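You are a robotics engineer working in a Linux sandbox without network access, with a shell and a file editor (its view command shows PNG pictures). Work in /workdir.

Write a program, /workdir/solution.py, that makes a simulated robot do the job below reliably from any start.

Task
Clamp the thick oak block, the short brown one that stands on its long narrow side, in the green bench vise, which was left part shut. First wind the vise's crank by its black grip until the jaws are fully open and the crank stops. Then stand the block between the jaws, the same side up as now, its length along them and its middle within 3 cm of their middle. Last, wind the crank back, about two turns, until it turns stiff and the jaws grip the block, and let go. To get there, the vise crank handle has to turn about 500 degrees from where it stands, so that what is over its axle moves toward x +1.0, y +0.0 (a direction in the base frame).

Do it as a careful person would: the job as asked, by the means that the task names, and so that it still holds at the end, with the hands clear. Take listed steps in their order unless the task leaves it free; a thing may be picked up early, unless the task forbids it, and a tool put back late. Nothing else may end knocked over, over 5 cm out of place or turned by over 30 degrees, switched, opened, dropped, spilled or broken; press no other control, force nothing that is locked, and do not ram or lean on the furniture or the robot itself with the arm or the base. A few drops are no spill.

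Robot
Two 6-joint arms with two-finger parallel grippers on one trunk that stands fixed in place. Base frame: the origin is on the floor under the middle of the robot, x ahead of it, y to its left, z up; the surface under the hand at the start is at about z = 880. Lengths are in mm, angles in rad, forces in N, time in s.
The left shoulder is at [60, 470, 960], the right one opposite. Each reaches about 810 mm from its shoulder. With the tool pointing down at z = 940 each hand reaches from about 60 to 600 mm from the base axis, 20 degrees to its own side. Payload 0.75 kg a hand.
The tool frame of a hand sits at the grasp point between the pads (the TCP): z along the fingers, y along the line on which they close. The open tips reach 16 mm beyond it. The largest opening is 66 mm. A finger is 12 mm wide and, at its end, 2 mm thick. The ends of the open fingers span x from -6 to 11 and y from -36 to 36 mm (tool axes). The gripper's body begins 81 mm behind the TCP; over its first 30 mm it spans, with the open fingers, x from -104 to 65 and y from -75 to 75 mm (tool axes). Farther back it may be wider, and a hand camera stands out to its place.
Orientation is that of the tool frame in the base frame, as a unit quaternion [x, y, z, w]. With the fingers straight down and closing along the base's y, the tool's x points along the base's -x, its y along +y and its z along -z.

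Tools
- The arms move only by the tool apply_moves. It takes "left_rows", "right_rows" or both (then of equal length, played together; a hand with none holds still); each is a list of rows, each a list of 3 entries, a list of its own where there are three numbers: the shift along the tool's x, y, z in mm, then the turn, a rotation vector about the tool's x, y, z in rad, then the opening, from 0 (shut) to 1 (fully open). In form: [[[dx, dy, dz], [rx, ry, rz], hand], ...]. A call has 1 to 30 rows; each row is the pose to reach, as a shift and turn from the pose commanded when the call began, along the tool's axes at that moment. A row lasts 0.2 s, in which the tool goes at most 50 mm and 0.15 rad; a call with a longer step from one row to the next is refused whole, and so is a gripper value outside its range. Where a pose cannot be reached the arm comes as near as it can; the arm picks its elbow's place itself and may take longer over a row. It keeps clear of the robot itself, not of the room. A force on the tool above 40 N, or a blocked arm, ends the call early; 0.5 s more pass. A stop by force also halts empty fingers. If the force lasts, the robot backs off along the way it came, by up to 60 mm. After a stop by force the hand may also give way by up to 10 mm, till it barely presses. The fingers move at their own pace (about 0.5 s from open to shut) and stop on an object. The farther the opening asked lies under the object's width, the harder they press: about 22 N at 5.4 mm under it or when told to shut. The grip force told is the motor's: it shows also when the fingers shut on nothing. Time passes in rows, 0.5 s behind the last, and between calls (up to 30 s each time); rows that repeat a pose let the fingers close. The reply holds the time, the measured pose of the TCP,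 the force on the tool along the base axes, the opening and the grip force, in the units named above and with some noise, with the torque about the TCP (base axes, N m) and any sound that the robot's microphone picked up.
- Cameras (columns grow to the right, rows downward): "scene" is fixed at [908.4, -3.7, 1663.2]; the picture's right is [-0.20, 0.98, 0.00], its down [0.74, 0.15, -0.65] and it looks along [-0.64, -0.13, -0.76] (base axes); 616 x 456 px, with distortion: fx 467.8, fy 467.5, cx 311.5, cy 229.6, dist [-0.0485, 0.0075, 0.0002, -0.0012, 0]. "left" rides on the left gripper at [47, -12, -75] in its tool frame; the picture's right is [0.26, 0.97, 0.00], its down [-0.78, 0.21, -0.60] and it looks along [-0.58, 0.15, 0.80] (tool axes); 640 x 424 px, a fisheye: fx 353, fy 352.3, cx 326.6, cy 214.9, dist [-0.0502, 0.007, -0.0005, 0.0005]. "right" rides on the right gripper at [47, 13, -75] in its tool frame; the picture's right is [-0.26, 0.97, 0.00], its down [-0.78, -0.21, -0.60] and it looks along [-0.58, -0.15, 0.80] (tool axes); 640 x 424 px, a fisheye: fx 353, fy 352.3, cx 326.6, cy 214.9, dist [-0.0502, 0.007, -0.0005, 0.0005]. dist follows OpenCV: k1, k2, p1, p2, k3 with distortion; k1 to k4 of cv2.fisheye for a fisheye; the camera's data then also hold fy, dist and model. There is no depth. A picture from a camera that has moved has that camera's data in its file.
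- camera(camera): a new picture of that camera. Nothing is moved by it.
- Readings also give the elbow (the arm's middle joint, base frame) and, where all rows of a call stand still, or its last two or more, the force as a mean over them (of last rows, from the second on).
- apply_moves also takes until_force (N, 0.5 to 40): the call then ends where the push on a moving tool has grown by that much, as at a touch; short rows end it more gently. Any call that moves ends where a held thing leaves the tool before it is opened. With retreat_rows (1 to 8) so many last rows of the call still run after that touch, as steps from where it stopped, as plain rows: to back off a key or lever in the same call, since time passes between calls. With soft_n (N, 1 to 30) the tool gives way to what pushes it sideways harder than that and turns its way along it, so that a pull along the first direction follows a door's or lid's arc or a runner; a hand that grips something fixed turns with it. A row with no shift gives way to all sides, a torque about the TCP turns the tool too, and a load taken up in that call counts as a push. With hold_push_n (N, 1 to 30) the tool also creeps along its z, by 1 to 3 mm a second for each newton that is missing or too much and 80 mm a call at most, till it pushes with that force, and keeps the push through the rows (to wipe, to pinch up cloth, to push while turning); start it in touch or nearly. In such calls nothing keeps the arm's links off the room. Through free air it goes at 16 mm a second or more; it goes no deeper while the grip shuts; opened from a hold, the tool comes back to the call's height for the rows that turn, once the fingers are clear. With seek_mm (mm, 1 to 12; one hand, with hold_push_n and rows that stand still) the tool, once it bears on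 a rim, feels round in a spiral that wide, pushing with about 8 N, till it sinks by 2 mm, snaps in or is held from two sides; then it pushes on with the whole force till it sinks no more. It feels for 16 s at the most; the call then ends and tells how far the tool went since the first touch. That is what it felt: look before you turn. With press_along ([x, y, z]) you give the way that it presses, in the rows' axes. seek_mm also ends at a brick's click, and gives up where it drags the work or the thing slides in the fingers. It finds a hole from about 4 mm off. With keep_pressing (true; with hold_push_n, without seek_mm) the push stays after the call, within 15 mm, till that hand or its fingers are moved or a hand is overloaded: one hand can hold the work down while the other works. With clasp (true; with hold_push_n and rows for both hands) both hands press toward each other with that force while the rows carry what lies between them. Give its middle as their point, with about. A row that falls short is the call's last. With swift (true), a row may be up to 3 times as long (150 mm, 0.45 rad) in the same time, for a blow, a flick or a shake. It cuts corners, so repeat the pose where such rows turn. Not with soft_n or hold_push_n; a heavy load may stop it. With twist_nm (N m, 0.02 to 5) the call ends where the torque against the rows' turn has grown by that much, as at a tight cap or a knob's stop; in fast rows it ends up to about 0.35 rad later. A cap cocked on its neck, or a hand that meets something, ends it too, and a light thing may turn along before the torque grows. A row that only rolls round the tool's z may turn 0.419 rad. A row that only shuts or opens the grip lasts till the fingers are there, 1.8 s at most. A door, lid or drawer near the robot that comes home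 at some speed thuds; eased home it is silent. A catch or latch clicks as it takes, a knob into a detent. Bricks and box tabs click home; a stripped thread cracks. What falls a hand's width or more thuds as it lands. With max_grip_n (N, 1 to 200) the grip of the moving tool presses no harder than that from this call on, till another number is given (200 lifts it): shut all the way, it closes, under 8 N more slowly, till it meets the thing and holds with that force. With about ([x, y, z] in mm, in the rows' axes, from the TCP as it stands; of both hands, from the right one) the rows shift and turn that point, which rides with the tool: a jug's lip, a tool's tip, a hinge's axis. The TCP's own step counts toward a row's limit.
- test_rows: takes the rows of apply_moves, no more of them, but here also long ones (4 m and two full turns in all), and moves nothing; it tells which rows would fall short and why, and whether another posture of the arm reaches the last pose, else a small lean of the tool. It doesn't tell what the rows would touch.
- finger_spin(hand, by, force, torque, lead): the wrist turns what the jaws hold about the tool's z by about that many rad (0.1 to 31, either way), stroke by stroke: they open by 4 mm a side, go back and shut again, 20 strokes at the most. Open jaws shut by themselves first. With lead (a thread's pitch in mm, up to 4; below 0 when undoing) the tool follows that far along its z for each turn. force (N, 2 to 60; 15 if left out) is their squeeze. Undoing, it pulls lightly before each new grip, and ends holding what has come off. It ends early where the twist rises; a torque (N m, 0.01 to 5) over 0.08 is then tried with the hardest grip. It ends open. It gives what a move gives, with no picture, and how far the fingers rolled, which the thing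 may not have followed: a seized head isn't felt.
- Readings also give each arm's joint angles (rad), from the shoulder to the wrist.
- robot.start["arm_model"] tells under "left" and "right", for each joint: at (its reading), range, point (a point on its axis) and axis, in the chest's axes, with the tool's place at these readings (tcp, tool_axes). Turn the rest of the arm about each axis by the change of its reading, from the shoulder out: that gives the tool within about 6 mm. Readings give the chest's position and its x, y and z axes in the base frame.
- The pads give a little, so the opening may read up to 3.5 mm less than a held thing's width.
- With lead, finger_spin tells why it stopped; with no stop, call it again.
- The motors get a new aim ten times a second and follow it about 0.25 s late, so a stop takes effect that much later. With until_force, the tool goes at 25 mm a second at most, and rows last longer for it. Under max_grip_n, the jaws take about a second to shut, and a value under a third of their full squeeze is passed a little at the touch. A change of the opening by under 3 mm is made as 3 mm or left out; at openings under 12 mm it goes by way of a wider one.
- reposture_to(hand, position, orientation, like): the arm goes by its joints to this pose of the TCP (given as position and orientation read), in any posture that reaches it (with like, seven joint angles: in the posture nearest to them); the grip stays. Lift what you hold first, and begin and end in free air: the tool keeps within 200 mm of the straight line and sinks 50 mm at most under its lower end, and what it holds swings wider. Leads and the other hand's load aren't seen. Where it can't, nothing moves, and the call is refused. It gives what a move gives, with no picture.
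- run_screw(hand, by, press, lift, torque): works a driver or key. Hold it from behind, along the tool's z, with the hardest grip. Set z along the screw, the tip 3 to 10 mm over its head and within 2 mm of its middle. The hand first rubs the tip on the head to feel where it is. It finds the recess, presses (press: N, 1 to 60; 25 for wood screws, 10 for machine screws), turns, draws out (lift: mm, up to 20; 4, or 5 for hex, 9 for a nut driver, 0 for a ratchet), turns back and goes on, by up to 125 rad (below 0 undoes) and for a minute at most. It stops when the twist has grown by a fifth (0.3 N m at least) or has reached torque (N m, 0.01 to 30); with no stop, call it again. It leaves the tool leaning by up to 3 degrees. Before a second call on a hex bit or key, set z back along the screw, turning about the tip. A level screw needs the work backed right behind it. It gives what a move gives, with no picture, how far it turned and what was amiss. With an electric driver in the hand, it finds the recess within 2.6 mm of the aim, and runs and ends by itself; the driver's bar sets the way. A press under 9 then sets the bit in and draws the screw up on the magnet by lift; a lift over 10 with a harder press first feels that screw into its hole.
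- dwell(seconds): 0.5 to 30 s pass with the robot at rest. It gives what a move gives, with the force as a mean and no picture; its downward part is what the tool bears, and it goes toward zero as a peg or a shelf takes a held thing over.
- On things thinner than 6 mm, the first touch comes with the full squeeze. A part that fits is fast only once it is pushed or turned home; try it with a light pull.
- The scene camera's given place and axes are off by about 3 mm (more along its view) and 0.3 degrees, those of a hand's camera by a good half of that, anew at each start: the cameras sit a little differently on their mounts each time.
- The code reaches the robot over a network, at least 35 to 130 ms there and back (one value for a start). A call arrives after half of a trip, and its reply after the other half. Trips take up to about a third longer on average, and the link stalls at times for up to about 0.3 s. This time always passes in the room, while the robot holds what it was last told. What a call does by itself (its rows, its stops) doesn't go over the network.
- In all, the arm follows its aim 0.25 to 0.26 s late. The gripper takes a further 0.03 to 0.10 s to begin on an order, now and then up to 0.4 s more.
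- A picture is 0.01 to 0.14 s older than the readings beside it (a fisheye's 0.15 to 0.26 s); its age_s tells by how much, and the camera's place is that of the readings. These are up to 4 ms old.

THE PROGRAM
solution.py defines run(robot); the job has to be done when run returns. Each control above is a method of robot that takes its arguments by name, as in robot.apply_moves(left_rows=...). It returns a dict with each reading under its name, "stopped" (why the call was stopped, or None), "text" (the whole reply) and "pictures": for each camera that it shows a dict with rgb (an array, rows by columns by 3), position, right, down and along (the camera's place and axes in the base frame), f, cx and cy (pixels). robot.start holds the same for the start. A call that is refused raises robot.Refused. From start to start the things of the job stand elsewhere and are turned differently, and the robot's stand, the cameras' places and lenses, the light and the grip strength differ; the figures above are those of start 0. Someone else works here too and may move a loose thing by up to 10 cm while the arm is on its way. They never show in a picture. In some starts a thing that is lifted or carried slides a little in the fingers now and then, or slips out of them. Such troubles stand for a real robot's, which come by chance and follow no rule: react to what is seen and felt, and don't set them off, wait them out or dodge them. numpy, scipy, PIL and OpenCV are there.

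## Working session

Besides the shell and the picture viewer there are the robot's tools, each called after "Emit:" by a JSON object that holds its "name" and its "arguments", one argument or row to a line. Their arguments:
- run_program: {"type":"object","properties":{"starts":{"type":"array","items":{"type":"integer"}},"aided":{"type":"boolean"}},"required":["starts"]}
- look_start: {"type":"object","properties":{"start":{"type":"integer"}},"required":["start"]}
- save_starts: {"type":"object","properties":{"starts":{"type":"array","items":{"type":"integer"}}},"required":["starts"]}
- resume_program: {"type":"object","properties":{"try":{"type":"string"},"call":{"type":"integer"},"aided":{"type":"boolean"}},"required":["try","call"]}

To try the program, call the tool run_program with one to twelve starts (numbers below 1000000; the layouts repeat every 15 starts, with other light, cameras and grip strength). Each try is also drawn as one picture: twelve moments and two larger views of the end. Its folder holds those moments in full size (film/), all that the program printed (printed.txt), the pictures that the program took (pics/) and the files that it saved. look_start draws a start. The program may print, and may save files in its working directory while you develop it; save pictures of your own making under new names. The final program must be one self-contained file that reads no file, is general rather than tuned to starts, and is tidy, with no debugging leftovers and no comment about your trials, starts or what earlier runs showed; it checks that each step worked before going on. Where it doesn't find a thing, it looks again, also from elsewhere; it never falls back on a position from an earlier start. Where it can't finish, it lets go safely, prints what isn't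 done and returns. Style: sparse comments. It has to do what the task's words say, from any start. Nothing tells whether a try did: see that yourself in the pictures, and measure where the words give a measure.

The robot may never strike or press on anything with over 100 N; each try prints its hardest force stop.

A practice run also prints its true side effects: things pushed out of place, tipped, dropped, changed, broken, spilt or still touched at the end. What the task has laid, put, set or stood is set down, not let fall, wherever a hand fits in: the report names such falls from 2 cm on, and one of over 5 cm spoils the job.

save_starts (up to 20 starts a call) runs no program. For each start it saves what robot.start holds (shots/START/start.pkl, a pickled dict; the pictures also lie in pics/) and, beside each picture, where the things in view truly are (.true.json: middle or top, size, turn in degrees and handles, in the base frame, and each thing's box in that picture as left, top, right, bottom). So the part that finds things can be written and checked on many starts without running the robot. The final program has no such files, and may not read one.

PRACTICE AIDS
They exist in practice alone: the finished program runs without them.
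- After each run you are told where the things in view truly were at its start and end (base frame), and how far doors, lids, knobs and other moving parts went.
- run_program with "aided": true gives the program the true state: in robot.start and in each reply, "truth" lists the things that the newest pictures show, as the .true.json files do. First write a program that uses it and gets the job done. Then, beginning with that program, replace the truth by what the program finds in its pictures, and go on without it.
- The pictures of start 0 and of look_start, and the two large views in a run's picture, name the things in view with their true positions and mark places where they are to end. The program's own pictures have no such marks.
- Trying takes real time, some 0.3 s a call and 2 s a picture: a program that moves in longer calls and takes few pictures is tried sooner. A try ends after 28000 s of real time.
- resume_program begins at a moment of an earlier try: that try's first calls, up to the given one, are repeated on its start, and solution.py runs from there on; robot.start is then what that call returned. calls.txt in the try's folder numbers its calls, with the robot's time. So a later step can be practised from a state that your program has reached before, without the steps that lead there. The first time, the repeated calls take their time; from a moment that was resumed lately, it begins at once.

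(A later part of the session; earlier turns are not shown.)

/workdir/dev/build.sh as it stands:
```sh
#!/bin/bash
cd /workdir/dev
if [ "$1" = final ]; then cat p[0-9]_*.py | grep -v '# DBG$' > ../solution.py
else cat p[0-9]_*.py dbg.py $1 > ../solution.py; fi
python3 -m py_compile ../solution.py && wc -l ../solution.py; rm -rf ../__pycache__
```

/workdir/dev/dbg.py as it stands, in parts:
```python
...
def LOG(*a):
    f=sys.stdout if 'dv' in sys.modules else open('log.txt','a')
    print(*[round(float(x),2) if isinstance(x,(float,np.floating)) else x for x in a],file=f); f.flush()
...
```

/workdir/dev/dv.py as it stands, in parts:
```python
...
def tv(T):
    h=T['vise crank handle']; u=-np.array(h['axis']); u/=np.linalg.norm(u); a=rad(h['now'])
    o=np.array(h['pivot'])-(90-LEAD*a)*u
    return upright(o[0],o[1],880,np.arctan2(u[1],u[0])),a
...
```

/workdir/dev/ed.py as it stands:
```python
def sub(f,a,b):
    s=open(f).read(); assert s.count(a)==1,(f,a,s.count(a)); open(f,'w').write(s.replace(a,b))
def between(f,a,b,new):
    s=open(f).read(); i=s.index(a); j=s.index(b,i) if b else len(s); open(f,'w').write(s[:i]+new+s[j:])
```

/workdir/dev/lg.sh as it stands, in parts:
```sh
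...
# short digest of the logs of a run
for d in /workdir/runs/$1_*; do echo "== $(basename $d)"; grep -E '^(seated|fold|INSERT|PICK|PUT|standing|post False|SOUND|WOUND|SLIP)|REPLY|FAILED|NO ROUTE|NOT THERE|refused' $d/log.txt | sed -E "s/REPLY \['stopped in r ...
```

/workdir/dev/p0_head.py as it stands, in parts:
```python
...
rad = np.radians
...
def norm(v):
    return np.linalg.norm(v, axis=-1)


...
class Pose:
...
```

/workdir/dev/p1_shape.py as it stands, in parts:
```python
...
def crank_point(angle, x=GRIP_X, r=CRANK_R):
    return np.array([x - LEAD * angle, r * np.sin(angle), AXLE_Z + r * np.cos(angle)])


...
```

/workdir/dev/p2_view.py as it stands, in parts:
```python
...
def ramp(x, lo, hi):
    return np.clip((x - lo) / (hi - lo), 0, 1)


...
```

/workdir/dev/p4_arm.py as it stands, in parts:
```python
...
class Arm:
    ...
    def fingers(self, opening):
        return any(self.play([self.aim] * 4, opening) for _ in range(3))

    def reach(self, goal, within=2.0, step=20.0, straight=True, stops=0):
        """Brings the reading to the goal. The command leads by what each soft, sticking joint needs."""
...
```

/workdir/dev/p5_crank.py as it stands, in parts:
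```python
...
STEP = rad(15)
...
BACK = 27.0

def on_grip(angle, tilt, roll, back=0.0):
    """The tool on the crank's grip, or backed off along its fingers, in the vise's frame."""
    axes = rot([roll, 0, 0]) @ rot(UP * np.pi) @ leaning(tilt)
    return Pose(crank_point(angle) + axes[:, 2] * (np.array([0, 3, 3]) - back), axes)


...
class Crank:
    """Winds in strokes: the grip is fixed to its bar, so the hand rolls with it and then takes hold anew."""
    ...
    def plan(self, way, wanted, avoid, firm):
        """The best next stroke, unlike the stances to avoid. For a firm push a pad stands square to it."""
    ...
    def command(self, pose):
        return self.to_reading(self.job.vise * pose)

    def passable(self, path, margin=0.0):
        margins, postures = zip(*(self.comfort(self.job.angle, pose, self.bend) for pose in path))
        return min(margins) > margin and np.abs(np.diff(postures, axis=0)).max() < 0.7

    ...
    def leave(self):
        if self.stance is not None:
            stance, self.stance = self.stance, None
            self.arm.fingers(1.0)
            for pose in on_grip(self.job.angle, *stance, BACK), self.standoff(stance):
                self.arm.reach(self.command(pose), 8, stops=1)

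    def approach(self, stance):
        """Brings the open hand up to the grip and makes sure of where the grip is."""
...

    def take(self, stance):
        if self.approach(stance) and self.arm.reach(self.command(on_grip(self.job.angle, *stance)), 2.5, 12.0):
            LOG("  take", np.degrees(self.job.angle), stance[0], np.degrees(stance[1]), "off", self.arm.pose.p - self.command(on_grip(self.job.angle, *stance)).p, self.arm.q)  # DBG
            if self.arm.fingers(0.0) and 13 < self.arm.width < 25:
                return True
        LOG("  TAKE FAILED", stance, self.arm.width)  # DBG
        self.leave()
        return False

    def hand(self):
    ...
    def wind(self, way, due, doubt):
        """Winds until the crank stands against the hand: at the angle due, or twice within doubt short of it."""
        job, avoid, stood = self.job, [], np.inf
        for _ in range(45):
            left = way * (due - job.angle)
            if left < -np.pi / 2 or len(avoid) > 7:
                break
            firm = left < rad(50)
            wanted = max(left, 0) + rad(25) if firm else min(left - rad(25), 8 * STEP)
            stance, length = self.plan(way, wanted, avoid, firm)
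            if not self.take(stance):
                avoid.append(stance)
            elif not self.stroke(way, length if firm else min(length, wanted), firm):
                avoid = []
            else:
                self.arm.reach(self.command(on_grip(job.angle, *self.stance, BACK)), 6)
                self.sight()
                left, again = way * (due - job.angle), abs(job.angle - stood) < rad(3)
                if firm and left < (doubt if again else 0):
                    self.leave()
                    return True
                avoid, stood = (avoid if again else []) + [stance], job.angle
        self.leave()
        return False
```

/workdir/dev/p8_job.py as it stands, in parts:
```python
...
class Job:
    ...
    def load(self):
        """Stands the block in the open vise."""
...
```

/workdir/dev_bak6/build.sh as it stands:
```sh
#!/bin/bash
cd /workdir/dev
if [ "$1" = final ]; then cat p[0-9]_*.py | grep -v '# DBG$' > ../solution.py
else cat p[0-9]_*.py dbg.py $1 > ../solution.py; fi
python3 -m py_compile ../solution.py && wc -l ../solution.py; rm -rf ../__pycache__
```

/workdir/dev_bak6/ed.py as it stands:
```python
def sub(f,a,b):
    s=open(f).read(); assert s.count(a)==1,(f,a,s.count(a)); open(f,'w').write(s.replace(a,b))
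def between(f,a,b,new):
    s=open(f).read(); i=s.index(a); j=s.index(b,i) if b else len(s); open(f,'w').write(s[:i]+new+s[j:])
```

View /workdir/runs/030_start53/film.png

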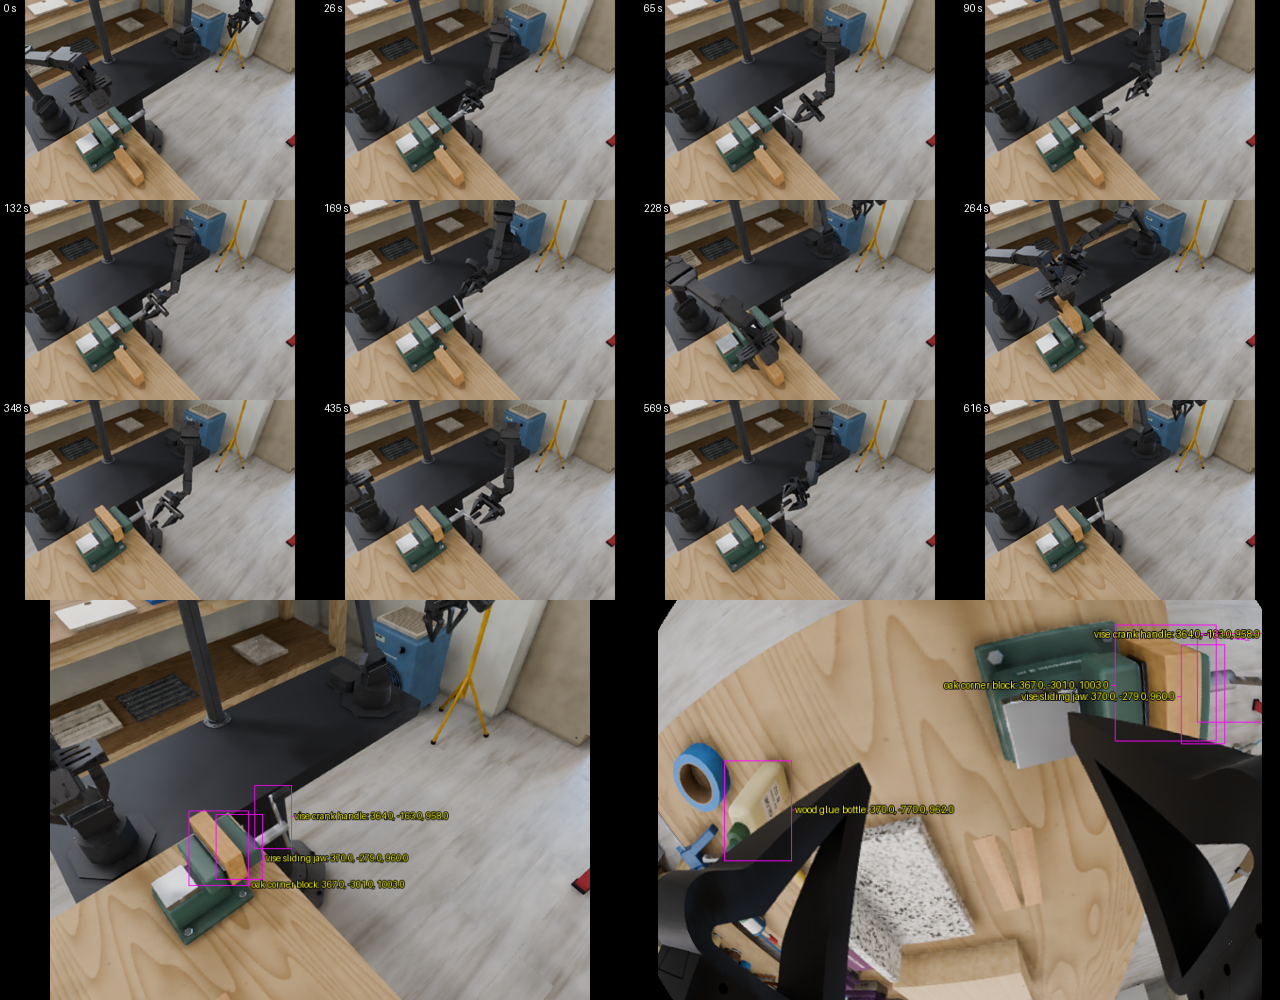

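```bash
cd /workdir/runs/030_start53; sed -n 1,9p log.txt | cut -c1-200; echo ...;  sed -n '112,235p' log.txt | grep -v -E '^  (align|held)' | cut -c1-150 | sed -E "s/REPLY \['stopped in row [0-9]+ \([a-z]+ hand\): (the force on the tool passed its limit)?/STOP/; s/\(the readings.*//; s/np.float64//g; s/true None//"
```

```text
vise scene (array([ 368.4, -286.6,  876.2]), np.float64(90.09311268146979), np.float64(67.2897411931311), np.float64(0.45715945117985196), 202)
crank arm left {1: np.float64(3.406001841156093), -1: np.float64(3.9192932201922694)}
reposture [ 0.6  0.4  1.9 -0.6 -0.2  0. ] [ 0.6  0.4  1.9 -0.6 -0.2  0. ] None
  sight 1 m 0.39 n 161 grip 13.11 ang 500.5 (was 500.0) true None err [20.8 -1.8 -6.8] [0.9 0.5 3.2]
  sight 2 m 0.52 n 143 grip 22.76 ang 502.0 (was 500.5) true None err [15.9 -3.5 -4.3] [0.5 2.2 2.4]
  take 501.98 80 -20.0 off [-1.5 -0.9  0.3] [ 1.   0.8  1.6 -0.7 -0.8  0.2]
    sent 482 done 492.4 lead 10.4 push 12 F 24 [ 12.5 -20.5  -4.6] 16.7 [  7.1   0.8 -13.2] 9.41 [-1.3  0.5 -1. ] None
    sent 462 done 472.4 lead 10.5 push 11 F 23 [ 10.4 -19.2  -8.3] 16.5 [  3.1   0.5 -23.4] 20.74 [-1.8  0.6 -0.6] None
    sent 442 done 452.1 lead 10.1 push 10 F 13 [ 2.1 -9.3 -9.5] 15.8 [ -2.4   0.6 -34.4] 32.0 [-2.4  0.8  0. ] None
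...
seated [-1.7 -4.1  0.2]
standing left 0.54 121 [ 0.4  4.8 -1.6]
reposture [ 1.   0.5  1.2 -1.1 -0.2  1.8] [ 1.   0.5  1.2 -1.1 -0.2  1.9] None
  sight 26 m 0.51 n 175 grip 17.00 ang 0.4 (was 0.2)  err [21.8 -8.1  1. ] [-0.1  1.1  2.1]
  sight 27 m 0.47 n 233 grip 29.50 ang 0.1 (was 0.4)  err [17.5 -5.9  1. ] [-0.1  1.2  2.3]
  take 0.14 80 44.85 off [ 0.1 -0.3  0.3] [ 0.8  0.7  1.3 -1.4 -0.8  2. ]
    sent 20 done 17.7 lead 2.5 push 11 F 14 [ 9.9 -7.9  6.4] 19.2 [ 3.7 -0.2 -0.1] -0.92 [ 0.3 -0.1 -0.9] None
    sent 40 done 40.3 lead -0.2 push 7 F 8 [ 4.8 -2.1  5.7] 19.2 [ 1.5 -0.5 -0.6] -0.79 [ 1.4 -0.4 -1.6] None
    sent 60 done 63.6 lead -3.4 push 5 F 5 [ 2.7 -1.1  4.4] 19.2 [-0.6 -0.  -3.3] 2.59 [ 2.1 -0.3 -1. ] None
    sent 80 done 81.8 lead -1.6 push 6 F 6 [ 1.1 -2.2  5.7] 19.2 [-0.3 -0.1 -4.1] 4.38 [ 1.5 -0.3 -0.2] None
    sent 100 done 100.2 lead -0.1 push 5 F 7 [ 1.2 -3.9  5.8] 19.2 [-0.7 -0.1 -4.1] 4.46 [ 0.5 -0.3  0.1] None
    sent 120 done 118.1 lead 1.9 push 8 F 8 [-2.2  1.6  7.9] 19.2 [-2.3 -0.1 -2.5] 2.62 [-0.3 -0.3 -0.2] None
  sight 28 m 0.39 n 242 grip 20.73 ang 118.3 (was 118.1)  err [17.2 -5.8 -1.6] [0.1 0.5 2.9]
  take 118.32 70 31.9 off [2.2 0.9 0.4] [ 0.9  0.7  1.5 -1.3 -0.8  1.5]
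    sent 138 done 138.6 lead -0.3 push 6 F 9 [-1.8  4.3  7.2] 18.6 [-0.1  0.4 -0.8] 0.24 [-0.3  0.3 -0.4] None
    sent 158 done 157.7 lead 0.6 push 5 F 9 [-3.6  6.   5.7] 18.4 [-1.2  0.1 -1.5] -0.01 [-0.5  0.3 -1.4] None
    sent 178 done 175.0 lead 3.3 push 10 F 18 [-9.2 11.6 10.3] 18.2 [-4.3  0.  -2.4] -0.18 [-0.2  0.3 -2.8] None
    sent 198 done 193.0 lead 5.3 push 7 F 21 [-10.4  14.3  11.2] 18.1 [-5.7 -0.3 -3.8] 1.49 [ 0.8  0.1 -3.3] None
    sent 218 done 210.3 lead 8.0 push 5 F 19 [-11.1  12.2   8.5] 18.1 [-7.3 -0.2 -8.8] 6.56 [ 1.8 -0.1 -2.9] None
    sent 238 done 226.6 lead 11.7 push 2 F 12 [-7.8  7.2  4.9] 17.5 [ -7.9  -0.  -19.8] 16.9 [ 2.5 -0.1 -2.3] None
  sight 29 m 0.51 n 141 grip 19.96 ang 217.0 (was 226.6)  err [19.3 -4.1  0.9] [-0.4 -0.5  2.2]
  take 216.99 70 -1.64 off [ 0.3 -0.4 -1.2] [ 0.8  0.9  1.2 -1.4 -0.7  1.1]
    sent 237 done 222.9 lead 14.1 push -2 F 4 [ 3.3 -2.  -0.6] 16.0 [ -9.4  -2.4 -19.6] 12.35 [ 2.7 -1.4 -2.9] None
    sent 257 done 239.9 lead 17.1 push 1 F 14 [ 8.6 -9.  -6.1] 15.8 [ -6.8  -0.8 -35.2] 30.57 [ 3.6 -1.2 -2.1] None
left STOP at 40 N 
    sent 277 done 258.2 lead 18.7 push 1 F 3 [ 0.5 -2.  -1.6] 16.0 [0. 0. 0.] 32.0 [ 3.1 -0.8 -0.7] None
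  sight 30 m 0.42 n 196 grip 21.82 ang 260.6 (was 258.2)  err [17.7 -4.8 -2.4] [0.3 1.7 0.8]
  sight 31 m 0.48 n 182 grip 21.49 ang 259.9 (was 260.6)  err [18.7 -5.7 -0.1] [-0.2  0.8  1.3]
  take 259.89 70 -35.55 off [ 0.4 -0.3  0.1] [ 0.8  0.9  1.2 -1.3 -0.5  0.5]
    sent 280 done 261.8 lead 18.1 push 9 F 31 [ 18.4 -22.2 -11.6] 17.5 [  1.9   0.8 -25.8] 20.18 [ 1.5  0.6 -0.4] None
left STOP at 40 N 
    sent 300 done 265.3 lead 34.6 push 1 F 4 [-3.5  2.  -0.4] 17.5 [0. 0. 0.] 32.0 [ 1.4  0.9 -0.3] None
  sight 32 m 0.48 n 175 grip 22.71 ang 270.6 (was 265.3)  err [18.3 -4.8  0. ] [-0.1  0.3  1.8]
  sight 33 m 0.39 n 257 grip 30.13 ang 270.9 (was 270.6)  err [17.9 -4.7  0.7] [-0.4  0.5  1.8]
  take 270.87 80 -0.58 off [ 0.1 -0.2 -0.3] [ 0.8  0.9  1.  -1.4 -0.8  1.2]
    sent 291 done 274.6 lead 16.2 push 11 F 39 [ 26.3 -27.1  -8.5] 18.4 [  5.5   0.9 -22.1] 17.67 [ 0.4  0.6 -0. ] None
left STOP at 40 N 
    sent 311 done 283.5 lead 27.4 push -9 F 19 [-13.4  12.2   5.5] 18.1 [0. 0. 0.] 32.0 [0.4 0.7 0.1] None
  sight 34 m 0.39 n 215 grip 28.64 ang 288.7 (was 283.5)  err [18.6 -5.6  0.4] [-0.3  0.9  1.1]
  sight 35 m 0.52 n 143 grip 22.20 ang 288.1 (was 288.7)  err [17.4 -6.9  2.1] [-0.4  0.6  1.8]
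  take 288.09 80 26.3 off [ 0.  -0.5 -0. ] [ 0.8  0.9  0.9 -1.5 -0.9  1.7]
left STOP at 40 N 
    sent 308 done 287.1 lead 21.0 push -3 F 8 [-7.4  3.5  0.5] 16.5 [0. 0. 0.] 20.53 [-1.1  1.4 -0.4] None
  sight 36 m 0.55 n 145 grip 23.87 ang 292.5 (was 287.1)  err [17.7 -6.6  2.5] [-0.4  0.5  1.8]
  sight 37 m 0.42 n 233 grip 29.95 ang 292.6 (was 292.5)  err [18.1 -5.1  1. ] [-0.3  0.3  1.7]
  take 292.56 80 -7.51 off [-0.9  0.3 -0.1] [ 0.8  0.9  1.1 -1.4 -0.7  1.1]
    sent 313 done 303.0 lead 9.5 push 17 F 38 [ 24.9 -28.4  -4.1] 18.4 [  7.7   1.  -10.8] 8.43 [-0.3  0.7 -0.2] None
    sent 333 done 327.2 lead 5.3 push 14 F 23 [ 13.8 -17.7  -4.9] 17.5 [  5.7   0.4 -13.5] 11.45 [-0.7  0.7 -1. ] None
    sent 353 done 348.0 lead 4.6 push 16 F 25 [ 15.6 -19.3  -5.2] 17.5 [  6.3   0.2 -14.5] 12.35 [-0.5  0.6 -2.1] None
    sent 373 done 369.3 lead 3.3 push 14 F 26 [ 14.8 -21.5  -4.1] 17.5 [  5.6  -0.2 -13.3] 11.67 [ 0.4  0.3 -2.7] None
    sent 393 done 390.5 lead 2.0 push 7 F 22 [  9.8 -19.2  -2.6] 17.5 [  3.9   0.1 -10.8] 10.5 [ 1.3  0.2 -2.3] None
    sent 405 done 401.1 lead 3.9 push 5 F 18 [  8.3 -15.6  -1. ] 17.5 [ 5.1  0.3 -7.3] 7.53 [ 1.7  0.3 -2. ] None
  sight 38 m 0.36 n 237 grip 23.00 ang 402.6 (was 401.1)  err [17.1 -6.2 -1. ] [0.2 0.7 2.6]
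  take 402.65 80 48.88 off [ 0.6  1.3 -0.9] [ 0.9  0.6  1.5 -1.2 -0.8  1.8]
    sent 423 done 423.5 lead -0.9 push 4 F 13 [ 8.7 -9.5  0.3] 18.4 [ 0.8 -0.2 -1.7] 0.87 [ 0.9 -0.1 -0.4] None
    sent 443 done 435.7 lead 6.9 push 3 F 6 [ 4.2 -4.   1.7] 18.1 [2.8 0.4 8.5] -6.75 [ 1.4  0.2 -0.4] None
    sent 463 done 456.5 lead 6.1 push 9 F 12 [-1.8  8.7  8.7] 17.5 [-0.3 -0.5 15.9] -8.0 [ 1.9 -0.1  0.2] None
    sent 483 done 479.4 lead 3.3 push 11 F 18 [-8.  13.8  8.6] 17.5 [-3.2 -0.3 12.3] -8.0 [ 0.7 -0.3  0.4] None
    sent 503 done 501.0 lead 1.6 push 13 F 20 [-8.6 15.6  9.6] 16.9 [-2.8 -0.2  8.6] -8.0 [-0.2 -0.3 -0.3] None
    sent 523 done 521.6 lead 1.1 push 12 F 20 [-10.2  14.9   8.5] 16.7 [-1.6 -0.2  7.6] -8.0 [-0.2 -0.4 -0.8] None
  sight 39 m 0.38 n 246 grip 26.47 ang 516.1 (was 521.6)  err [17.7 -3.9 -1.6] [-0.   0.7  2.3]
  take 516.13 70 18.44 off [ 0.6  1.8 -0.2] [ 0.9  0.8  1.4 -1.3 -0.7  1.3]
    sent 536 done 531.4 lead 4.7 push 11 F 19 [-10.5  15.1   3.5] 18.1 [-6.8  0.  -0.2] -0.55 [-0.1  0.1 -0.6] None
    sent 556 done 550.7 lead 5.5 push 11 F 20 [-12.2  15.5   4. ] 17.9 [-7.1  0.4 -2.4] 0.93 [ 0.2  0.5 -1.2] None
    sent 576 done 569.3 lead 6.9 push 9 F 18 [-12.3  13.3   2.4] 17.5 [-7.4  0.1 -6.9] 5.19 [ 0.7  0.5 -1.3] None
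    sent 596 done 588.6 lead 7.6 push 6 F 9 [-7.8  4.6 -1.8] 17.5 [ -5.8   0.5 -13.7] 12.03 [ 1.   0.7 -0.9] None
    sent 616 done 608.4 lead 7.8 push 5 F 12 [ 3.8 -8.9 -6.6] 17.5 [ -3.2   0.3 -22.1] 20.46 [ 0.8  0.7 -0.3] None
    sent 636 done 625.6 lead 10.5 push 11 F 26 [ 12.7 -18.8 -11.9] 17.5 [  0.8   0.7 -35.2] 32.0 [ 0.9  0.8 -0.1] None
  sight 40 m 0.43 n 218 grip 22.72 ang 622.9 (was 625.6)  err [18.4 -4.2 -1.8] [0.3 1.5 1. ]
  take 622.93 70 -40.61 off [-0.8 -1.  -0.3] [ 0.8  0.9  1.2 -1.3 -0.5  0.4]
    sent 643 done 625.3 lead 17.6 push 10 F 33 [ 18.8 -24.1 -12.5] 18.1 [  2.5   0.6 -24.7] 19.43 [ 1.   0.3 -0.3] None
left STOP at 40 N 
    sent 663 done 629.7 lead 33.2 push -0 F 4 [-0.7 -4.3  0.2] 18.2 [0. 0. 0.] 32.0 [ 1.1  0.9 -0.2] None
  sight 41 m 0.46 n 175 grip 22.32 ang 629.6 (was 629.7)  err [18.3 -5.1  0.3] [0.  0.1 1.7]
  sight 42 m 0.38 n 206 grip 21.09 ang 630.2 (was 629.6)  err [18.7 -6.1  0.9] [-0.6 -0.1  1.6]
  take 630.19 80 -14.62 off [ 0.8 -0.3 -0.9] [ 0.8  0.9  1.  -1.4 -0.7  0.9]
left STOP at 40 N 
    sent 650 done 631.0 lead 19.2 push -1 F 3 [-2.  -1.9  1.3] 16.9 [0. 0. 0.] 21.26 [1.3 0.6 0. ] None
  sight 43 m 0.35 n 194 grip 19.52 ang 640.5 (was 631.0)  err [18.  -6.4  3.7] [ 0.2 -1.9  0.3]
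  sight 44 m 0.39 n 189 grip 22.54 ang 641.4 (was 640.5)  err [17.4 -5.   0.5] [ 0.5 -0.4 -0.3]
  reach off left [-0.8  0.4  4.6] lead [ 0.7  0.9 16.4]
  take 641.39 70 -55.52 off [-0.8  0.4  4.6] [ 0.9  0.8  1.2 -1.1 -0.5 -0. ]
    sent 661 done 650.4 lead 11.0 push 13 F 35 [ 20.8 -27.1  -5.6] 19.4 [  6.5   1.1 -13.8] 10.77 [-0.6  0.5 -0.2] None
    sent 681 done 675.3 lead 6.1 push 18 F 32 [ 19.4 -24.4  -6. ] 19.4 [  5.7   0.5 -17.5] 14.99 [-1.   0.6 -1.1] None
    sent 701 done 696.9 lead 4.5 push 16 F 25 [ 15.4 -18.9  -5.8] 19.2 [  6.    0.1 -18.3] 16.52 [-0.7  0.4 -1.8] None
    sent 706 done 701.9 lead 4.0 push 14 F 23 [ 13.4 -18.2  -6.2] 19.2 [  5.4   0.2 -18.4] 17.53 [-0.5  0.4 -1.7] None
  sight 45 m 0.55 n 137 grip 19.45 ang 705.8 (was 701.9)  err [18.5 -6.3  1.5] [-0.5  1.2  2. ]
  take 705.83 80 18.11 off [ 0.9 -0.1  0.1] [ 0.8  0.7  1.2 -1.4 -0.8  1.6]
    sent 709 done 706.1 lead 2.7 push 16 F 23 [ 16.2 -17.    0.5] 19.8 [ 3.8  0.2 -0.8] 0.0 [0.  0.1 0. ] None
    sent 712 done 708.3 lead 3.5 push 14 F 22 [ 14.9 -16.7   1. ] 19.8 [ 4.8 -0.  -1.2] 0.0 [-0.   0.1 -0.2] None
    sent 715 done 711.2 lead 3.6 push 16 F 26 [ 16.7 -20.2   1.1] 19.8 [ 5.   0.2 -0.7] 0.0 [ 0.   0.2 -0.2] None
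    sent 718 done 713.9 lead 3.9 push 17 F 26 [ 17.1 -19.4   0.9] 19.8 [ 5.5  0.1 -0.6] 0.0 [ 0.   0.2 -0.2] None
    sent 721 done 717.1 lead 3.7 push 18 F 28 [ 18.  -20.8  -0.1] 19.8 [ 5.2 -0.  -0.5] 0.0 [ 0.   0.1 -0.3] None
    sent 724 done 720.2 lead 3.6 push 16 F 24 [ 15.7 -18.7   0.5] 19.8 [ 5.1 -0.  -0.4] 0.0 [ 0.   0.1 -0.5] None
    sent 727 done 723.7 lead 3.1 push 16 F 27 [ 16.5 -21.    0. ] 19.8 [4.4 0.4 0.1] 0.0 [ 0.1  0.3 -0.5] None
    sent 730 done 726.8 lead 3.1 push 16 F 27 [ 15.9 -21.3  -1.1] 19.8 [4.3 0.  0.2] 0.0 [ 0.1  0.3 -0.6] None
    sent 733 done 729.7 lead 3.1 push 16 F 25 [ 15.6 -19.3   0.6] 19.8 [ 4.5 -0.2  0.3] 0.0 [ 0.1  0.1 -0.8] None
    sent 736 done 732.8 lead 3.0 push 15 F 26 [ 15.6 -21.2   0.5] 19.8 [4.3 0.2 0.5] 0.0 [ 0.2  0.2 -0.9] None
    sent 739 done 735.5 lead 3.4 push 15 F 27 [ 15.3 -22.    0.4] 19.8 [4.7 0.2 1. ] 0.0 [ 0.3  0.3 -0.9] None
    sent 742 done 737.6 lead 4.2 push 13 F 23 [ 13.2 -19.4  -0.1] 19.8 [5.8 0.4 1.4] 0.0 [ 0.3  0.5 -1. ] None
    sent 745 done 739.6 lead 5.2 push 17 F 32 [ 18.1 -26.4   0.3] 19.8 [7.1 0.4 2. ] 0.0 [ 0.4  0.6 -1.1] None
    sent 748 done 740.7 lead 7.2 push 19 F 36 [ 19.8 -29.9   0.7] 19.8 [9.6 0.5 3.2] 0.0 [ 0.5  0.8 -1.2] None
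  sight 46 m 0.57 n 132 grip 21.07 ang 739.2 (was 740.7)  err [18.2 -4.9 -2.1] [0.3 1.  2.3]
WOUND 739.19
standing left 0.51 61 [2.9 6.3 0.8]
reposture [ 0.5  0.1  1.7 -0.8  0.2  0.4] [ 0.5  0.1  1.8 -0.8  0.2  0.4] None
```

```bash
cd /workdir/runs/030_start53; python3 - <<'E'
import cv2,numpy as np,pickle
np.set_printoptions(precision=1,suppress=True,linewidth=200)
ims=[cv2.imread(f'o00{i}_left.jpg') for i in (3,4,5,7)]
cv2.imwrite('/workdir/pics/m.png',np.vstack([np.hstack(ims[:2]),np.hstack(ims[2:])]))
R=pickle.load(open('rec.pkl','rb'))
i=next(i for i,r in enumerate(R) if r['stopped'])
for r in R[i-6:i+4]: print(round(r['clock'],1),r['pose'][0],r['aim'][0]-r['pose'][0],r['f'],r['w'],r['q'],r['stopped'] and 'STOP')
E
grep -n -i -m3 'force' calls.txt | head; sed -n 1,3p calls.txt
```

```text
61.7 [ 442.7 -112.3  992.1] [ 0.8 -0.1  0.2] [-10.8   8.8   6.1] 16.3 [ 0.8  0.8  1.2 -1.4 -0.7  0.9] None
63.5 [ 457.9 -111.9  966.8] [ 0.7 -0.3  1.8] [-12.8  10.4   6.8] 16.0 [ 0.8  0.9  1.  -1.5 -0.8  1.3] None
65.3 [ 461.4 -112.   949.7] [1.6 0.1 2.2] [-14.   12.4   6.4] 16.0 [ 0.8  0.9  1.  -1.5 -0.8  1.5] None
66.3 [ 461.2 -111.8  949. ] [ 1.  -0.1  1.8] [-4.8  1.7  4.8] 16.0 [ 0.8  0.9  1.  -1.5 -0.8  1.6] None
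68.2 [ 461.2 -111.4  944.4] [ 1.  -0.5  6.4] [ 0.8 -3.2  5. ] 65.9 [ 0.8  0.9  1.  -1.5 -0.8  1.5] None
72.4 [464.6 -76.6 928.2] [-8.3 -6.4 21.3] [ 9.4 -7.9 -0.9] 65.9 [ 0.8  0.8  1.5 -0.5 -0.7 -1. ] None
74.9 [468.  -80.3 935.6] [0. 0. 0.] [-0.7  1.   0.3] 65.9 [ 0.8  0.8  1.4 -0.6 -0.6 -1. ] STOP
77.1 [467.9 -80.3 936. ] [ 0.1  0.  -0.4] [ 2.5 -2.8 -0.2] 65.9 [ 0.8  0.8  1.4 -0.6 -0.6 -1. ] None
78.4 [460.1 -77.2 945.4] [-7.4 -5.8 20.4] [ 17.1 -15.   -8.4] 65.9 [ 0.8  0.7  1.5 -0.6 -0.7 -1. ] None
79.6 [454.4 -80.9 959.5] [-14.8 -10.5  26.7] [ 12.9  -4.4 -10.7] 65.4 [ 0.8  0.7  1.5 -0.6 -0.7 -1. ] None
1 8.8 s apply_moves
2 12.1 s apply_moves
3 13.4 s reposture_to
```

View /workdir/pics/m.png

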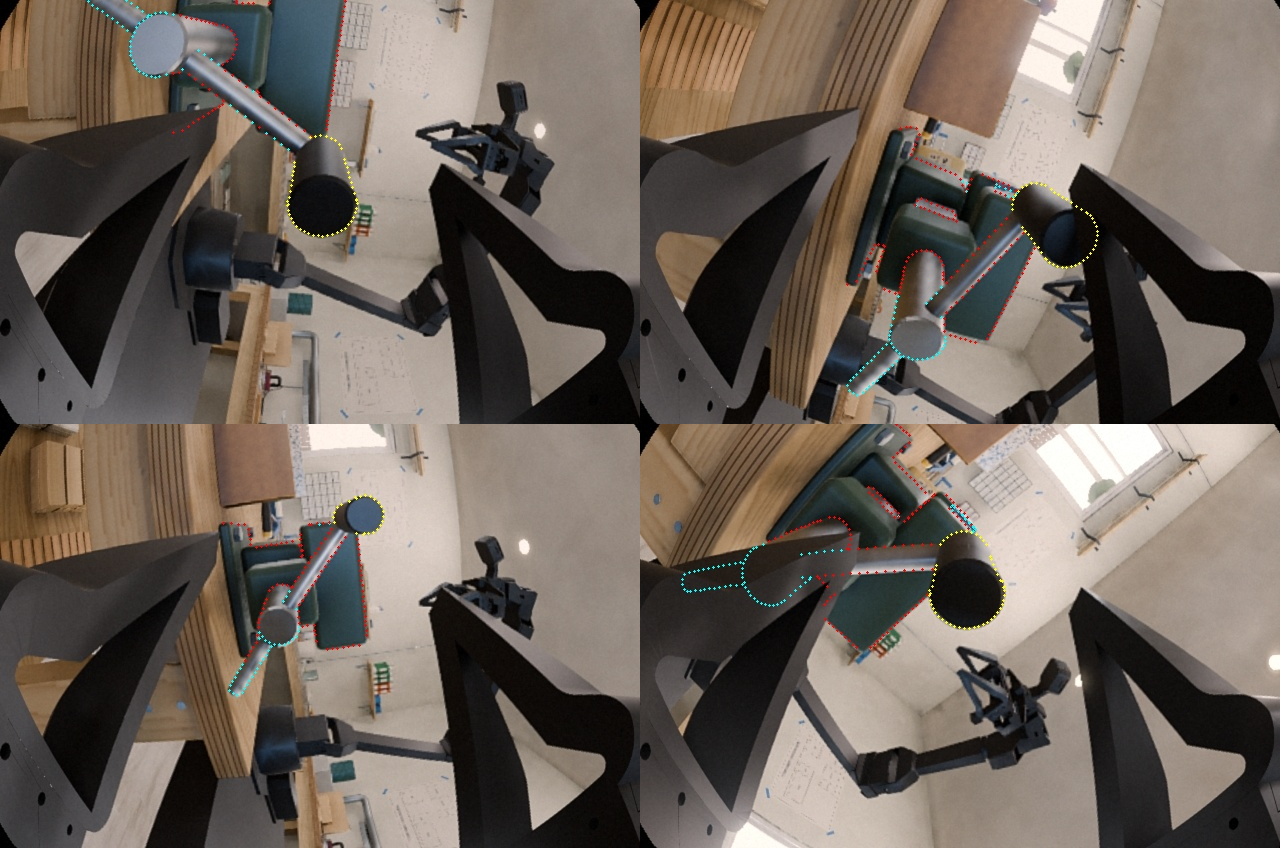

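```bash
cd /workdir/dev; python3 - <<'E'
from ed import sub, between
between('p5_crank.py','    def take(self, stance):','        LOG("  TAKE FAILED"','''    def take(self, stance):
        arm = self.arm
        if self.approach(stance):
            ready, hold = (self.command(on_grip(self.job.angle, *stance, back)) for back in (BACK, 0))
            LOG("  ready off", (arm.pose.p - ready.p) @ ready.R)  # DBG
            if arm.reach(ready, 16, 12.0) and arm.reach(hold, 2.5, 12.0) and arm.fingers(0.0) and 13 < arm.width < 25:
                LOG("  take", np.degrees(self.job.angle), stance[0], np.degrees(stance[1]), "off", arm.pose.p - hold.p, arm.q)  # DBG
                return True
''')
sub('p5_crank.py','at the angle due, or twice within doubt short of it."""\n        job, avoid, stood = self.job, [], np.inf','at the angle due, or thrice within doubt short of it."""\n        job, avoid, stood, times = self.job, [], np.inf, 0')
sub('p5_crank.py','''                left, again = way * (due - job.angle), abs(job.angle - stood) < rad(3)
                if firm and left < (doubt if again else 0):
                    self.leave()
                    return True
                avoid, stood = (avoid if again else []) + [stance], job.angle
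''','''                if abs(job.angle - stood) > rad(3):
                    avoid, stood, times = [], job.angle, 0
                avoid, times = avoid + [stance], times + 1
                if firm and way * (due - job.angle) < (doubt if times > 2 else 0):
                    self.leave()
                    return True
''')
E
./build.sh; tail -32 p5_crank.py
```

```text
1554 ../solution.py
        self.stance = self.stance[0], self.stance[1] - way * done
        arm.play(line(arm.aim, turned(done).shifted(miss + lift / 2 * UP), 10.0))
        arm.fingers(1.0)
        return stands

    def wind(self, way, due, doubt):
        """Winds until the crank stands against the hand: at the angle due, or thrice within doubt short of it."""
        job, avoid, stood, times = self.job, [], np.inf, 0
        for _ in range(45):
            left = way * (due - job.angle)
            if left < -np.pi / 2 or len(avoid) > 7:
                break
            firm = left < rad(50)
            wanted = max(left, 0) + rad(25) if firm else min(left - rad(25), 8 * STEP)
            stance, length = self.plan(way, wanted, avoid, firm)
            if not self.take(stance):
                avoid.append(stance)
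            elif not self.stroke(way, length if firm else min(length, wanted), firm):
                avoid = []
            else:
                self.arm.reach(self.command(on_grip(job.angle, *self.stance, BACK)), 6)
                self.sight()
                if abs(job.angle - stood) > rad(3):
                    avoid, stood, times = [], job.angle, 0
                avoid, times = avoid + [stance], times + 1
                if firm and way * (due - job.angle) < (doubt if times > 2 else 0):
                    self.leave()
                    return True
        self.leave()
        return False
```

Emit:
{"name": "run_program", "arguments": {
  "starts": [63]
}}

```text
start 63: the program ran to its end; ended at 520 s after 313 calls; force stops 4, the hardest at 51 N; side effects: none; picture: runs/031_start63/film.png
truly, at the start (base frame, mm): vise crank handle middle [358.0, -159.0, 925.0], turned to 500.0 degrees (shut 0.0, open 2880.0); oak corner block middle [517.0, -362.0, 922.0], turned 0.0 degrees; vise jaws top [370.0, -303.0, 960.0], turned 180.0 degrees; vise sliding jaw middle [370.0, -275.0, 960.0], slid to 8.3 (shut 0.0, open 48.0)
truly, at the end (base frame, mm): vise crank handle middle [364.0, -163.0, 958.0], turned to 739.1 degrees (shut 0.0, open 2880.0); oak corner block middle [366.0, -301.0, 1003.0], turned 0.0 degrees; vise sliding jaw middle [370.0, -279.0, 960.0], slid to 12.3 (shut 0.0, open 48.0); wood glue bottle middle [370.0, -770.0, 962.0], turned 160.0 degrees
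truly, parts that move: vise crank handle turns from 0 (shut) to 2880 (open) degrees: 500 at the start, -0 to 739.1 on the way, 739.1 at the end; vise sliding jaw slides from 0 (shut) to 48 (open) mm: 8.3 at the start, 0 to 12.3 on the way, 12.3 at the end
The block is clamped in the vise.
```

```bash
cd /workdir/runs/031_start63; grep -E -B5 -A3 'at 5[0-9] N' log.txt | cut -c1-170 | sed -E "s/np.float64//g"; grep -E 'ready off' log.txt | tr '\n' ' '; echo; python3 - <<'E'
import numpy as np,pickle
np.set_printoptions(precision=1,suppress=True,linewidth=200)
R=pickle.load(open('rec.pkl','rb'))
for i,r in enumerate(R):
  if r['stopped'] and ' 40 N' not in r['stopped']:
    for r in R[i-4:i+3]: print(round(r['clock'],1),r['side'],r['pose'][0],r['aim'][0]-r['pose'][0],r['f'],r['w'],r['q'],r['stopped'] and 'STOP')
E
```

```text
    sent 306 done 305.4 lead -0.5 push 13 F 19 [-13.2  12.5   6.8] 19.4 [-0.9  0.4  0.2] -0.69 [-1.4  0.5 -1. ] None
    sent 286 done 284.1 lead -1.8 push 10 F 20 [-13.9  12.9   7. ] 19.2 [-0.4  0.2 -1.4] 1.24 [-1.7  0.5 -0.5] None
    sent 275 done 272.0 lead -2.6 push 7 F 23 [-15.5  15.    6.9] 19.2 [-0.2  0.2 -4.5] 4.08 [-1.5  0.5 -0.1] None
  sight 4 m 0.37 n 235 grip 23.76 ang 274.4 (was 272.0) true None err [ 5.8 -5.5  6.4] [-2.   1.6  0.1]
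  ready off [ 16.8 -26.6  -1.9]
left REPLY ['stopped in row 3 (left hand): the force on the tool passed its limit at 51 N (the readings are from after the stop); the commanded pose is now the measured o
  TAKE FAILED (70, (-1.3434063324454306)) 66.0
  sight 5 m 0.44 n 188 grip 21.50 ang 284.8 (was 274.4) true None err [ 7.9 -5.4  7.2] [-1.9  2.  -0.3]
  sight 6 m 0.41 n 250 grip 25.08 ang 284.1 (was 284.8) true None err [ 4.8 -3.   6.4] [-1.7  1.7  0.1]
  ready off [ 3.1 -0.6  1.6]   ready off [ 9.1 -3.8  1.5]   ready off [ 16.8 -26.6  -1.9]   ready off [ 5.8 -1.6  2.3]   ready off [-16.1   3.4  -1.1]   ready off [ 0.4 -1.9  2.2]   ready off [-8.   5.1 -4.9]   ready off [-2.3  0.8  3.7]   ready off [  4.4 -18.9  -1.7]   ready off [-1.5  6.6 -4.2]   ready off [-7.  -3.2 -0.1]   ready off [-6.  -5.1 -1.1]   ready off [-5.4 -9.5 -2.8]   ready off [ 12.1 -10.1  -1. ]   ready off [  5.6 -12.3   3.1]   ready off [-8.7 -3.8  0. ] 
68.4 left [ 446.  -116.2  945.8] [ 0.6 -0.3  5.3] [ 1.6 -1.   1. ] 66.0 [ 0.8  0.9  1.  -1.4 -0.8  1.5] None
72.6 left [450.4 -83.7 923.6] [-9.9 -6.6 24.7] [13.2 -9.3 -3.8] 66.0 [ 0.9  0.8  1.5 -0.6 -0.6 -0.9] None
75.3 left [447.5 -84.6 935.8] [-15.6 -11.2  42.3] [ 14.3  -7.5 -11.3] 65.8 [ 0.9  0.8  1.5 -0.6 -0.7 -0.9] None
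76.7 left [445.5 -85.4 943.4] [-23.9 -17.9  52.4] [  6.2  12.2 -13.9] 65.3 [ 0.9  0.7  1.5 -0.6 -0.7 -0.8] None
77.7 left [444.7 -87.2 944.3] [0. 0. 0.] [ 3.1 -3.7 -1.4] 66.0 [ 0.9  0.7  1.5 -0.6 -0.7 -0.8] STOP
79.1 left [444.8 -87.  944.1] [-0.1 -0.2  0.2] [ 0.8 -0.9 -0.4] 66.0 [ 0.9  0.7  1.5 -0.6 -0.7 -0.8] None
80.1 left [445.4 -88.1 947.4] [-2.9 -2.4  6.3] [ 3.5 -4.3 -1.4] 66.0 [ 0.9  0.7  1.5 -0.6 -0.7 -0.9] None
```

```bash
cd /workdir/runs/031_start63; python3 - <<'E'
import cv2,numpy as np,pickle
ims=[cv2.cvtColor(pickle.load(open(f'k00{i}_left.pkl','rb'))['reply']['pictures']['left']['rgb'],cv2.COLOR_RGB2BGR) for i in (4,6)]
ims=[np.clip(255*(i/255.)**0.55,0,255).astype(np.uint8) for i in ims]
cv2.imwrite('/workdir/pics/m.png',np.hstack(ims))
E
cd /workdir/runs; python3 - <<'E'
import numpy as np,pickle,glob
np.set_printoptions(precision=0,suppress=True,linewidth=200)
for d in sorted(glob.glob('030_*')):
    R=pickle.load(open(d+'/rec.pkl','rb'))
    out=[]
    for a,b in zip(R,R[1:]):
        if a['side']==b['side']=='left' and b['w']>60 and abs(a['q'][5]-b['q'][5])>0.7 and np.linalg.norm(a['pose'][0]-b['pose'][0])<70:
            out.append(((b['pose'][0]-b['aim'][0])@b['pose'][1])[1])
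    print(d,np.array(out))
E
```

```text
030_start50 [-14. -25.  -3.  -7.   2.  -5.  -4.  -2.  -4. -12.   0.]
030_start51 [-13.  -3.   1.  -4.   0.  -3.   1.  -1.  -4.  -0.]
030_start52 [-11.  -3.  -3.  -2.   1.  -3.   2.   2.  -4.   2.]
030_start53 [-17. -20. -15.  -9.   1.  -6.   3.  -3.  -3.   1.  -6.  -5. -15.  -1. -15.  -3.]
030_start54 [-13.  -4.  -0.  -4.   1.  -4.  -3.  -3.  -4.  -3.  -1.]
030_start55 [ -9. -12.  -0.  -2.  -1.  -3.  -4.  -1.  -3.  -1.]
030_start56 [ 2.  2. -2. -2. -2. -0.]
030_start57 [-15. -14.   2.  -5.  -1.  -3.  -2.  -1.  -5.   0.  -1.]
030_start58 [-14.  -3.   0.  -2.   0.  -3.   1.  -0.  -3.   2.]
030_start59 [-2.  2.  3.  1. -2. -2. -1. -1.]
030_start60 [ 1. -3.  1. -4. -0. -4. -2.  1. -5. -1. -3.]
030_start61 [ 0.  1. -1. -2. -1. -0.]
```

View /workdir/pics/m.png

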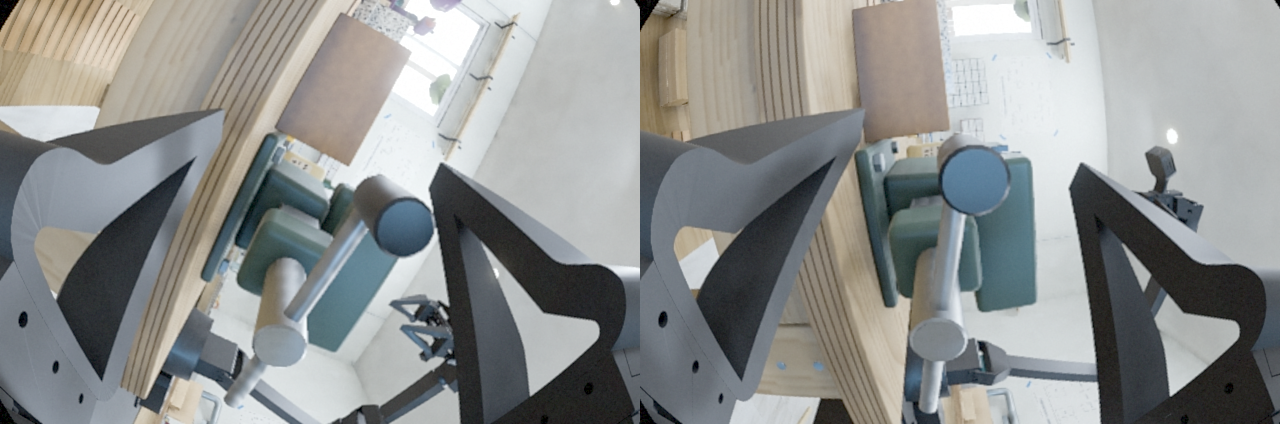

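```bash
cd /workdir/dev; grep -n 'BACK' p5_crank.py | cut -c1-140; cat dv.py; ls /workdir/shots | tr '\n' ' '; head -30 t14.py
```

```text
6:BACK = 27.0
58:                backed = self.comfort(a * STEP, on_grip(a * STEP, TILTS[t], ROLLS[r], BACK), bend)[0]
120:        near = on_grip(self.job.angle, *stance, BACK)
131:            for pose in on_grip(self.job.angle, *stance, BACK), self.standoff(stance):
137:        path = [on_grip(job.angle, *s, BACK) for s in np.linspace(self.stance or stance, stance, 16)]
145:            went = arm.reach(self.command(on_grip(job.angle, *stance, BACK)), 5)
155:            ready, hold = (self.command(on_grip(self.job.angle, *stance, back)) for back in (BACK, 0))
216:                self.arm.reach(self.command(on_grip(job.angle, *self.stance, BACK)), 6)
import json,pickle,glob,sys,os,time
from PIL import Image
for f in sorted(glob.glob('/workdir/dev/p[0-9]_*.py')): exec(compile(open(f).read(),f,'exec'))
exec(open('/workdir/dev/dbg.py').read())
from common import load
from mont import mont
np.set_printoptions(precision=1,suppress=True,linewidth=200)
def tv(T):
    h=T['vise crank handle']; u=-np.array(h['axis']); u/=np.linalg.norm(u); a=rad(h['now'])
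    o=np.array(h['pivot'])-(90-LEAD*a)*u
    return upright(o[0],o[1],880,np.arctan2(u[1],u[0])),a
def tb(T):
    b=T['oak corner block']; return upright(b['centre'][0],b['centre'][1],b['centre'][2]+.5,rad(b['yaw']))
def draw(view,items,k=2,crop=True):
    im=cv2.resize(view.rgb,None,fx=k,fy=k,interpolation=cv2.INTER_CUBIC); A=[]
    for parts,pose,*bl in items:
        e=outline(parts,pose,view,bl[0] if bl else ()); xy=view.project(pose(e.P)); A.append(xy)
        for p,kd in zip(xy,e.kind):
            if np.abs(p).max()<2000: cv2.circle(im,tuple(((p+.5)*k-.5).round().astype(int)),1 if k<3 else 2,[(0,255,255),(255,0,0),(255,255,0),(0,0,255)][kd],-1)
    if crop:
        A=np.vstack(A); lo=np.clip(A.min(0)-15,0,None)*k; hi=np.clip(A.max(0)+15,20,2000)*k
        im=im[int(lo[1]):int(hi[1]),int(lo[0]):int(hi[0])]
    return im
0 1 10 11 12 13 14 15 16 17 18 19 2 20 21 22 23 24 25 26 27 28 29 3 30 31 32 33 34 35 36 37 38 39 4 44 5 6 7 8 9 from dv import *
class Rb: pass
np.set_printoptions(precision=2,linewidth=220)
for s in map(int,sys.argv[1:]):
    st,T=load(s); V,a=tv(T); rb=Rb(); rb.start=st; j=Job(rb); j.vise=V; t=time.time()
    j.angle=0; h=Handler(j); B=tb(T); c=h.plan(B)
    P=[B*c.grip]+way_over(c.arm,B*c.grip,V*in_vise(c.turn,c.lean,HOVER)*c.grip,c.share)+[V*in_vise(c.turn)*c.grip]
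    q=h.viewpoint(c.arm,B,c.grip)
    print(s,B.p,V.p[:2],*[c.arm.solve(p)[[1,2,4]] for p in P],'view',c.arm.at(q).p,'%.1f'%(time.time()-t))
```

```bash
cd /workdir/dev; cat > t34.py <<'E'
from dv import *
class Rb: pass
for s in map(int,sys.argv[1:]):
    st,T=load(s); V,a=tv(T); rb=Rb(); rb.start=st; j=Job(rb); j.vise=V
    c=Crank(j); out=[]
    for way,a0,a1 in((-1,500,0),(1,0,730)):
        j.angle=rad(a0); seq=[]; last=None
        while way*(rad(a1)-j.angle)>rad(50):
            stance,l=c.plan(way,min(way*(rad(a1)-j.angle)-rad(25),8*STEP),[],False)
            ok='' if last is None or c.passable([on_grip(j.angle,*x,BACK) for x in np.linspace(last,stance,16)]) else '!'
            l=min(l,way*(rad(a1)-j.angle)-rad(25)); seq.append('%s%d/%d'%(ok,stance[0],np.degrees(l))); j.angle+=way*l; last=stance[0],stance[1]-way*l
        out.append(' '.join(seq))
    print(s,c.bend,*out,sep=' | ')
E
export OMP_NUM_THREADS=1; python3 t34.py 0 3 5 10 12 1 14 | sed 's/np.float64//g' | cut -c1-200
python3 - <<'E'
from ed import sub
sub('p5_crank.py','BACK = 27.0','BACK = True')
sub('p5_crank.py','''def on_grip(angle, tilt, roll, back=0.0):''','''def on_grip(angle, tilt, roll, backed=False):''')
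sub('p5_crank.py','''    return Pose(crank_point(angle) + axes[:, 2] * (np.array([0, 3, 3]) - back), axes)''','''    back = backed * (27 + 20 * ramp(tilt, 50, 70))
    return Pose(crank_point(angle) + axes[:, 2] * (np.array([0, 3, 3]) - back), axes)''')
E
echo; python3 t34.py 0 3 5 10 12 1 14 | sed 's/np.float64//g' | cut -c1-200
```

```text
crank arm left {1: (4.154138847220831), -1: (4.390680475573247)}
0 | -1 | 80/125 80/119 60/120 80/109 | 80/119 60/119 70/119 80/119 60/119 70/105
crank arm left {1: (3.2096875610398827), -1: (3.807724603650181)}
3 | -1 | 80/125 80/105 70/119 80/120 | 80/119 70/119 70/119 80/119 70/119 70/105
crank arm left {1: (3.875374551401741), -1: (4.231521123735598)}
5 | -1 | 80/125 80/119 70/120 80/109 | 80/119 70/119 70/119 80/119 70/119 70/105
crank arm left {1: (4.07202933216222), -1: (4.301000128438447)}
10 | -1 | 80/125 80/119 60/120 80/109 | 80/119 60/119 60/119 80/119 60/119 60/105
crank arm left {1: (3.7782628020457634), -1: (4.143824415982554)}
12 | -1 | 80/125 80/119 60/120 80/109 | 80/119 60/119 70/119 80/119 60/119 70/105
crank arm left {1: (3.475223966079551), -1: (2.919660881477322)}
1 | 1 | 30/125 40/119 30/75 !20/119 50/35 | 30/119 !20/119 30/119 30/119 !20/119 30/105
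crank arm left {1: (4.302018731179109), -1: (4.424396237447373)}
14 | 1 | 50/95 40/119 30/119 50/105 50/35 | 30/119 !50/105 30/119 30/119 50/90 30/119 50/29

crank arm left {1: (4.154138847220831), -1: (4.390680475573247)}
0 | -1 | 80/125 80/119 60/120 80/109 | 80/119 60/119 70/119 80/119 60/119 70/105
crank arm left {1: (3.2096875610398827), -1: (3.807724603650181)}
3 | -1 | 80/125 80/105 70/119 80/120 | 80/119 70/119 70/119 80/119 70/119 70/105
crank arm left {1: (3.875374551401741), -1: (4.231521123735598)}
5 | -1 | 80/125 80/119 70/120 80/109 | 80/119 70/119 70/119 80/119 70/119 70/105
crank arm left {1: (4.07202933216222), -1: (4.301000128438447)}
10 | -1 | 80/125 80/119 60/120 80/109 | 80/119 60/119 60/119 80/119 60/119 60/105
crank arm left {1: (3.7782628020457634), -1: (4.143824415982554)}
12 | -1 | 80/125 80/119 60/120 80/109 | 80/119 60/119 70/119 80/119 60/119 70/105
crank arm left {1: (3.475223966079551), -1: (2.919660881477322)}
1 | 1 | 30/125 40/119 30/75 !20/119 50/35 | 30/119 !20/119 30/119 30/119 !20/119 30/105
crank arm left {1: (4.302018731179109), -1: (4.424396237447373)}
14 | 1 | 50/95 40/119 30/119 50/105 50/35 | 30/119 !50/105 30/119 30/119 50/90 30/119 50/29
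```

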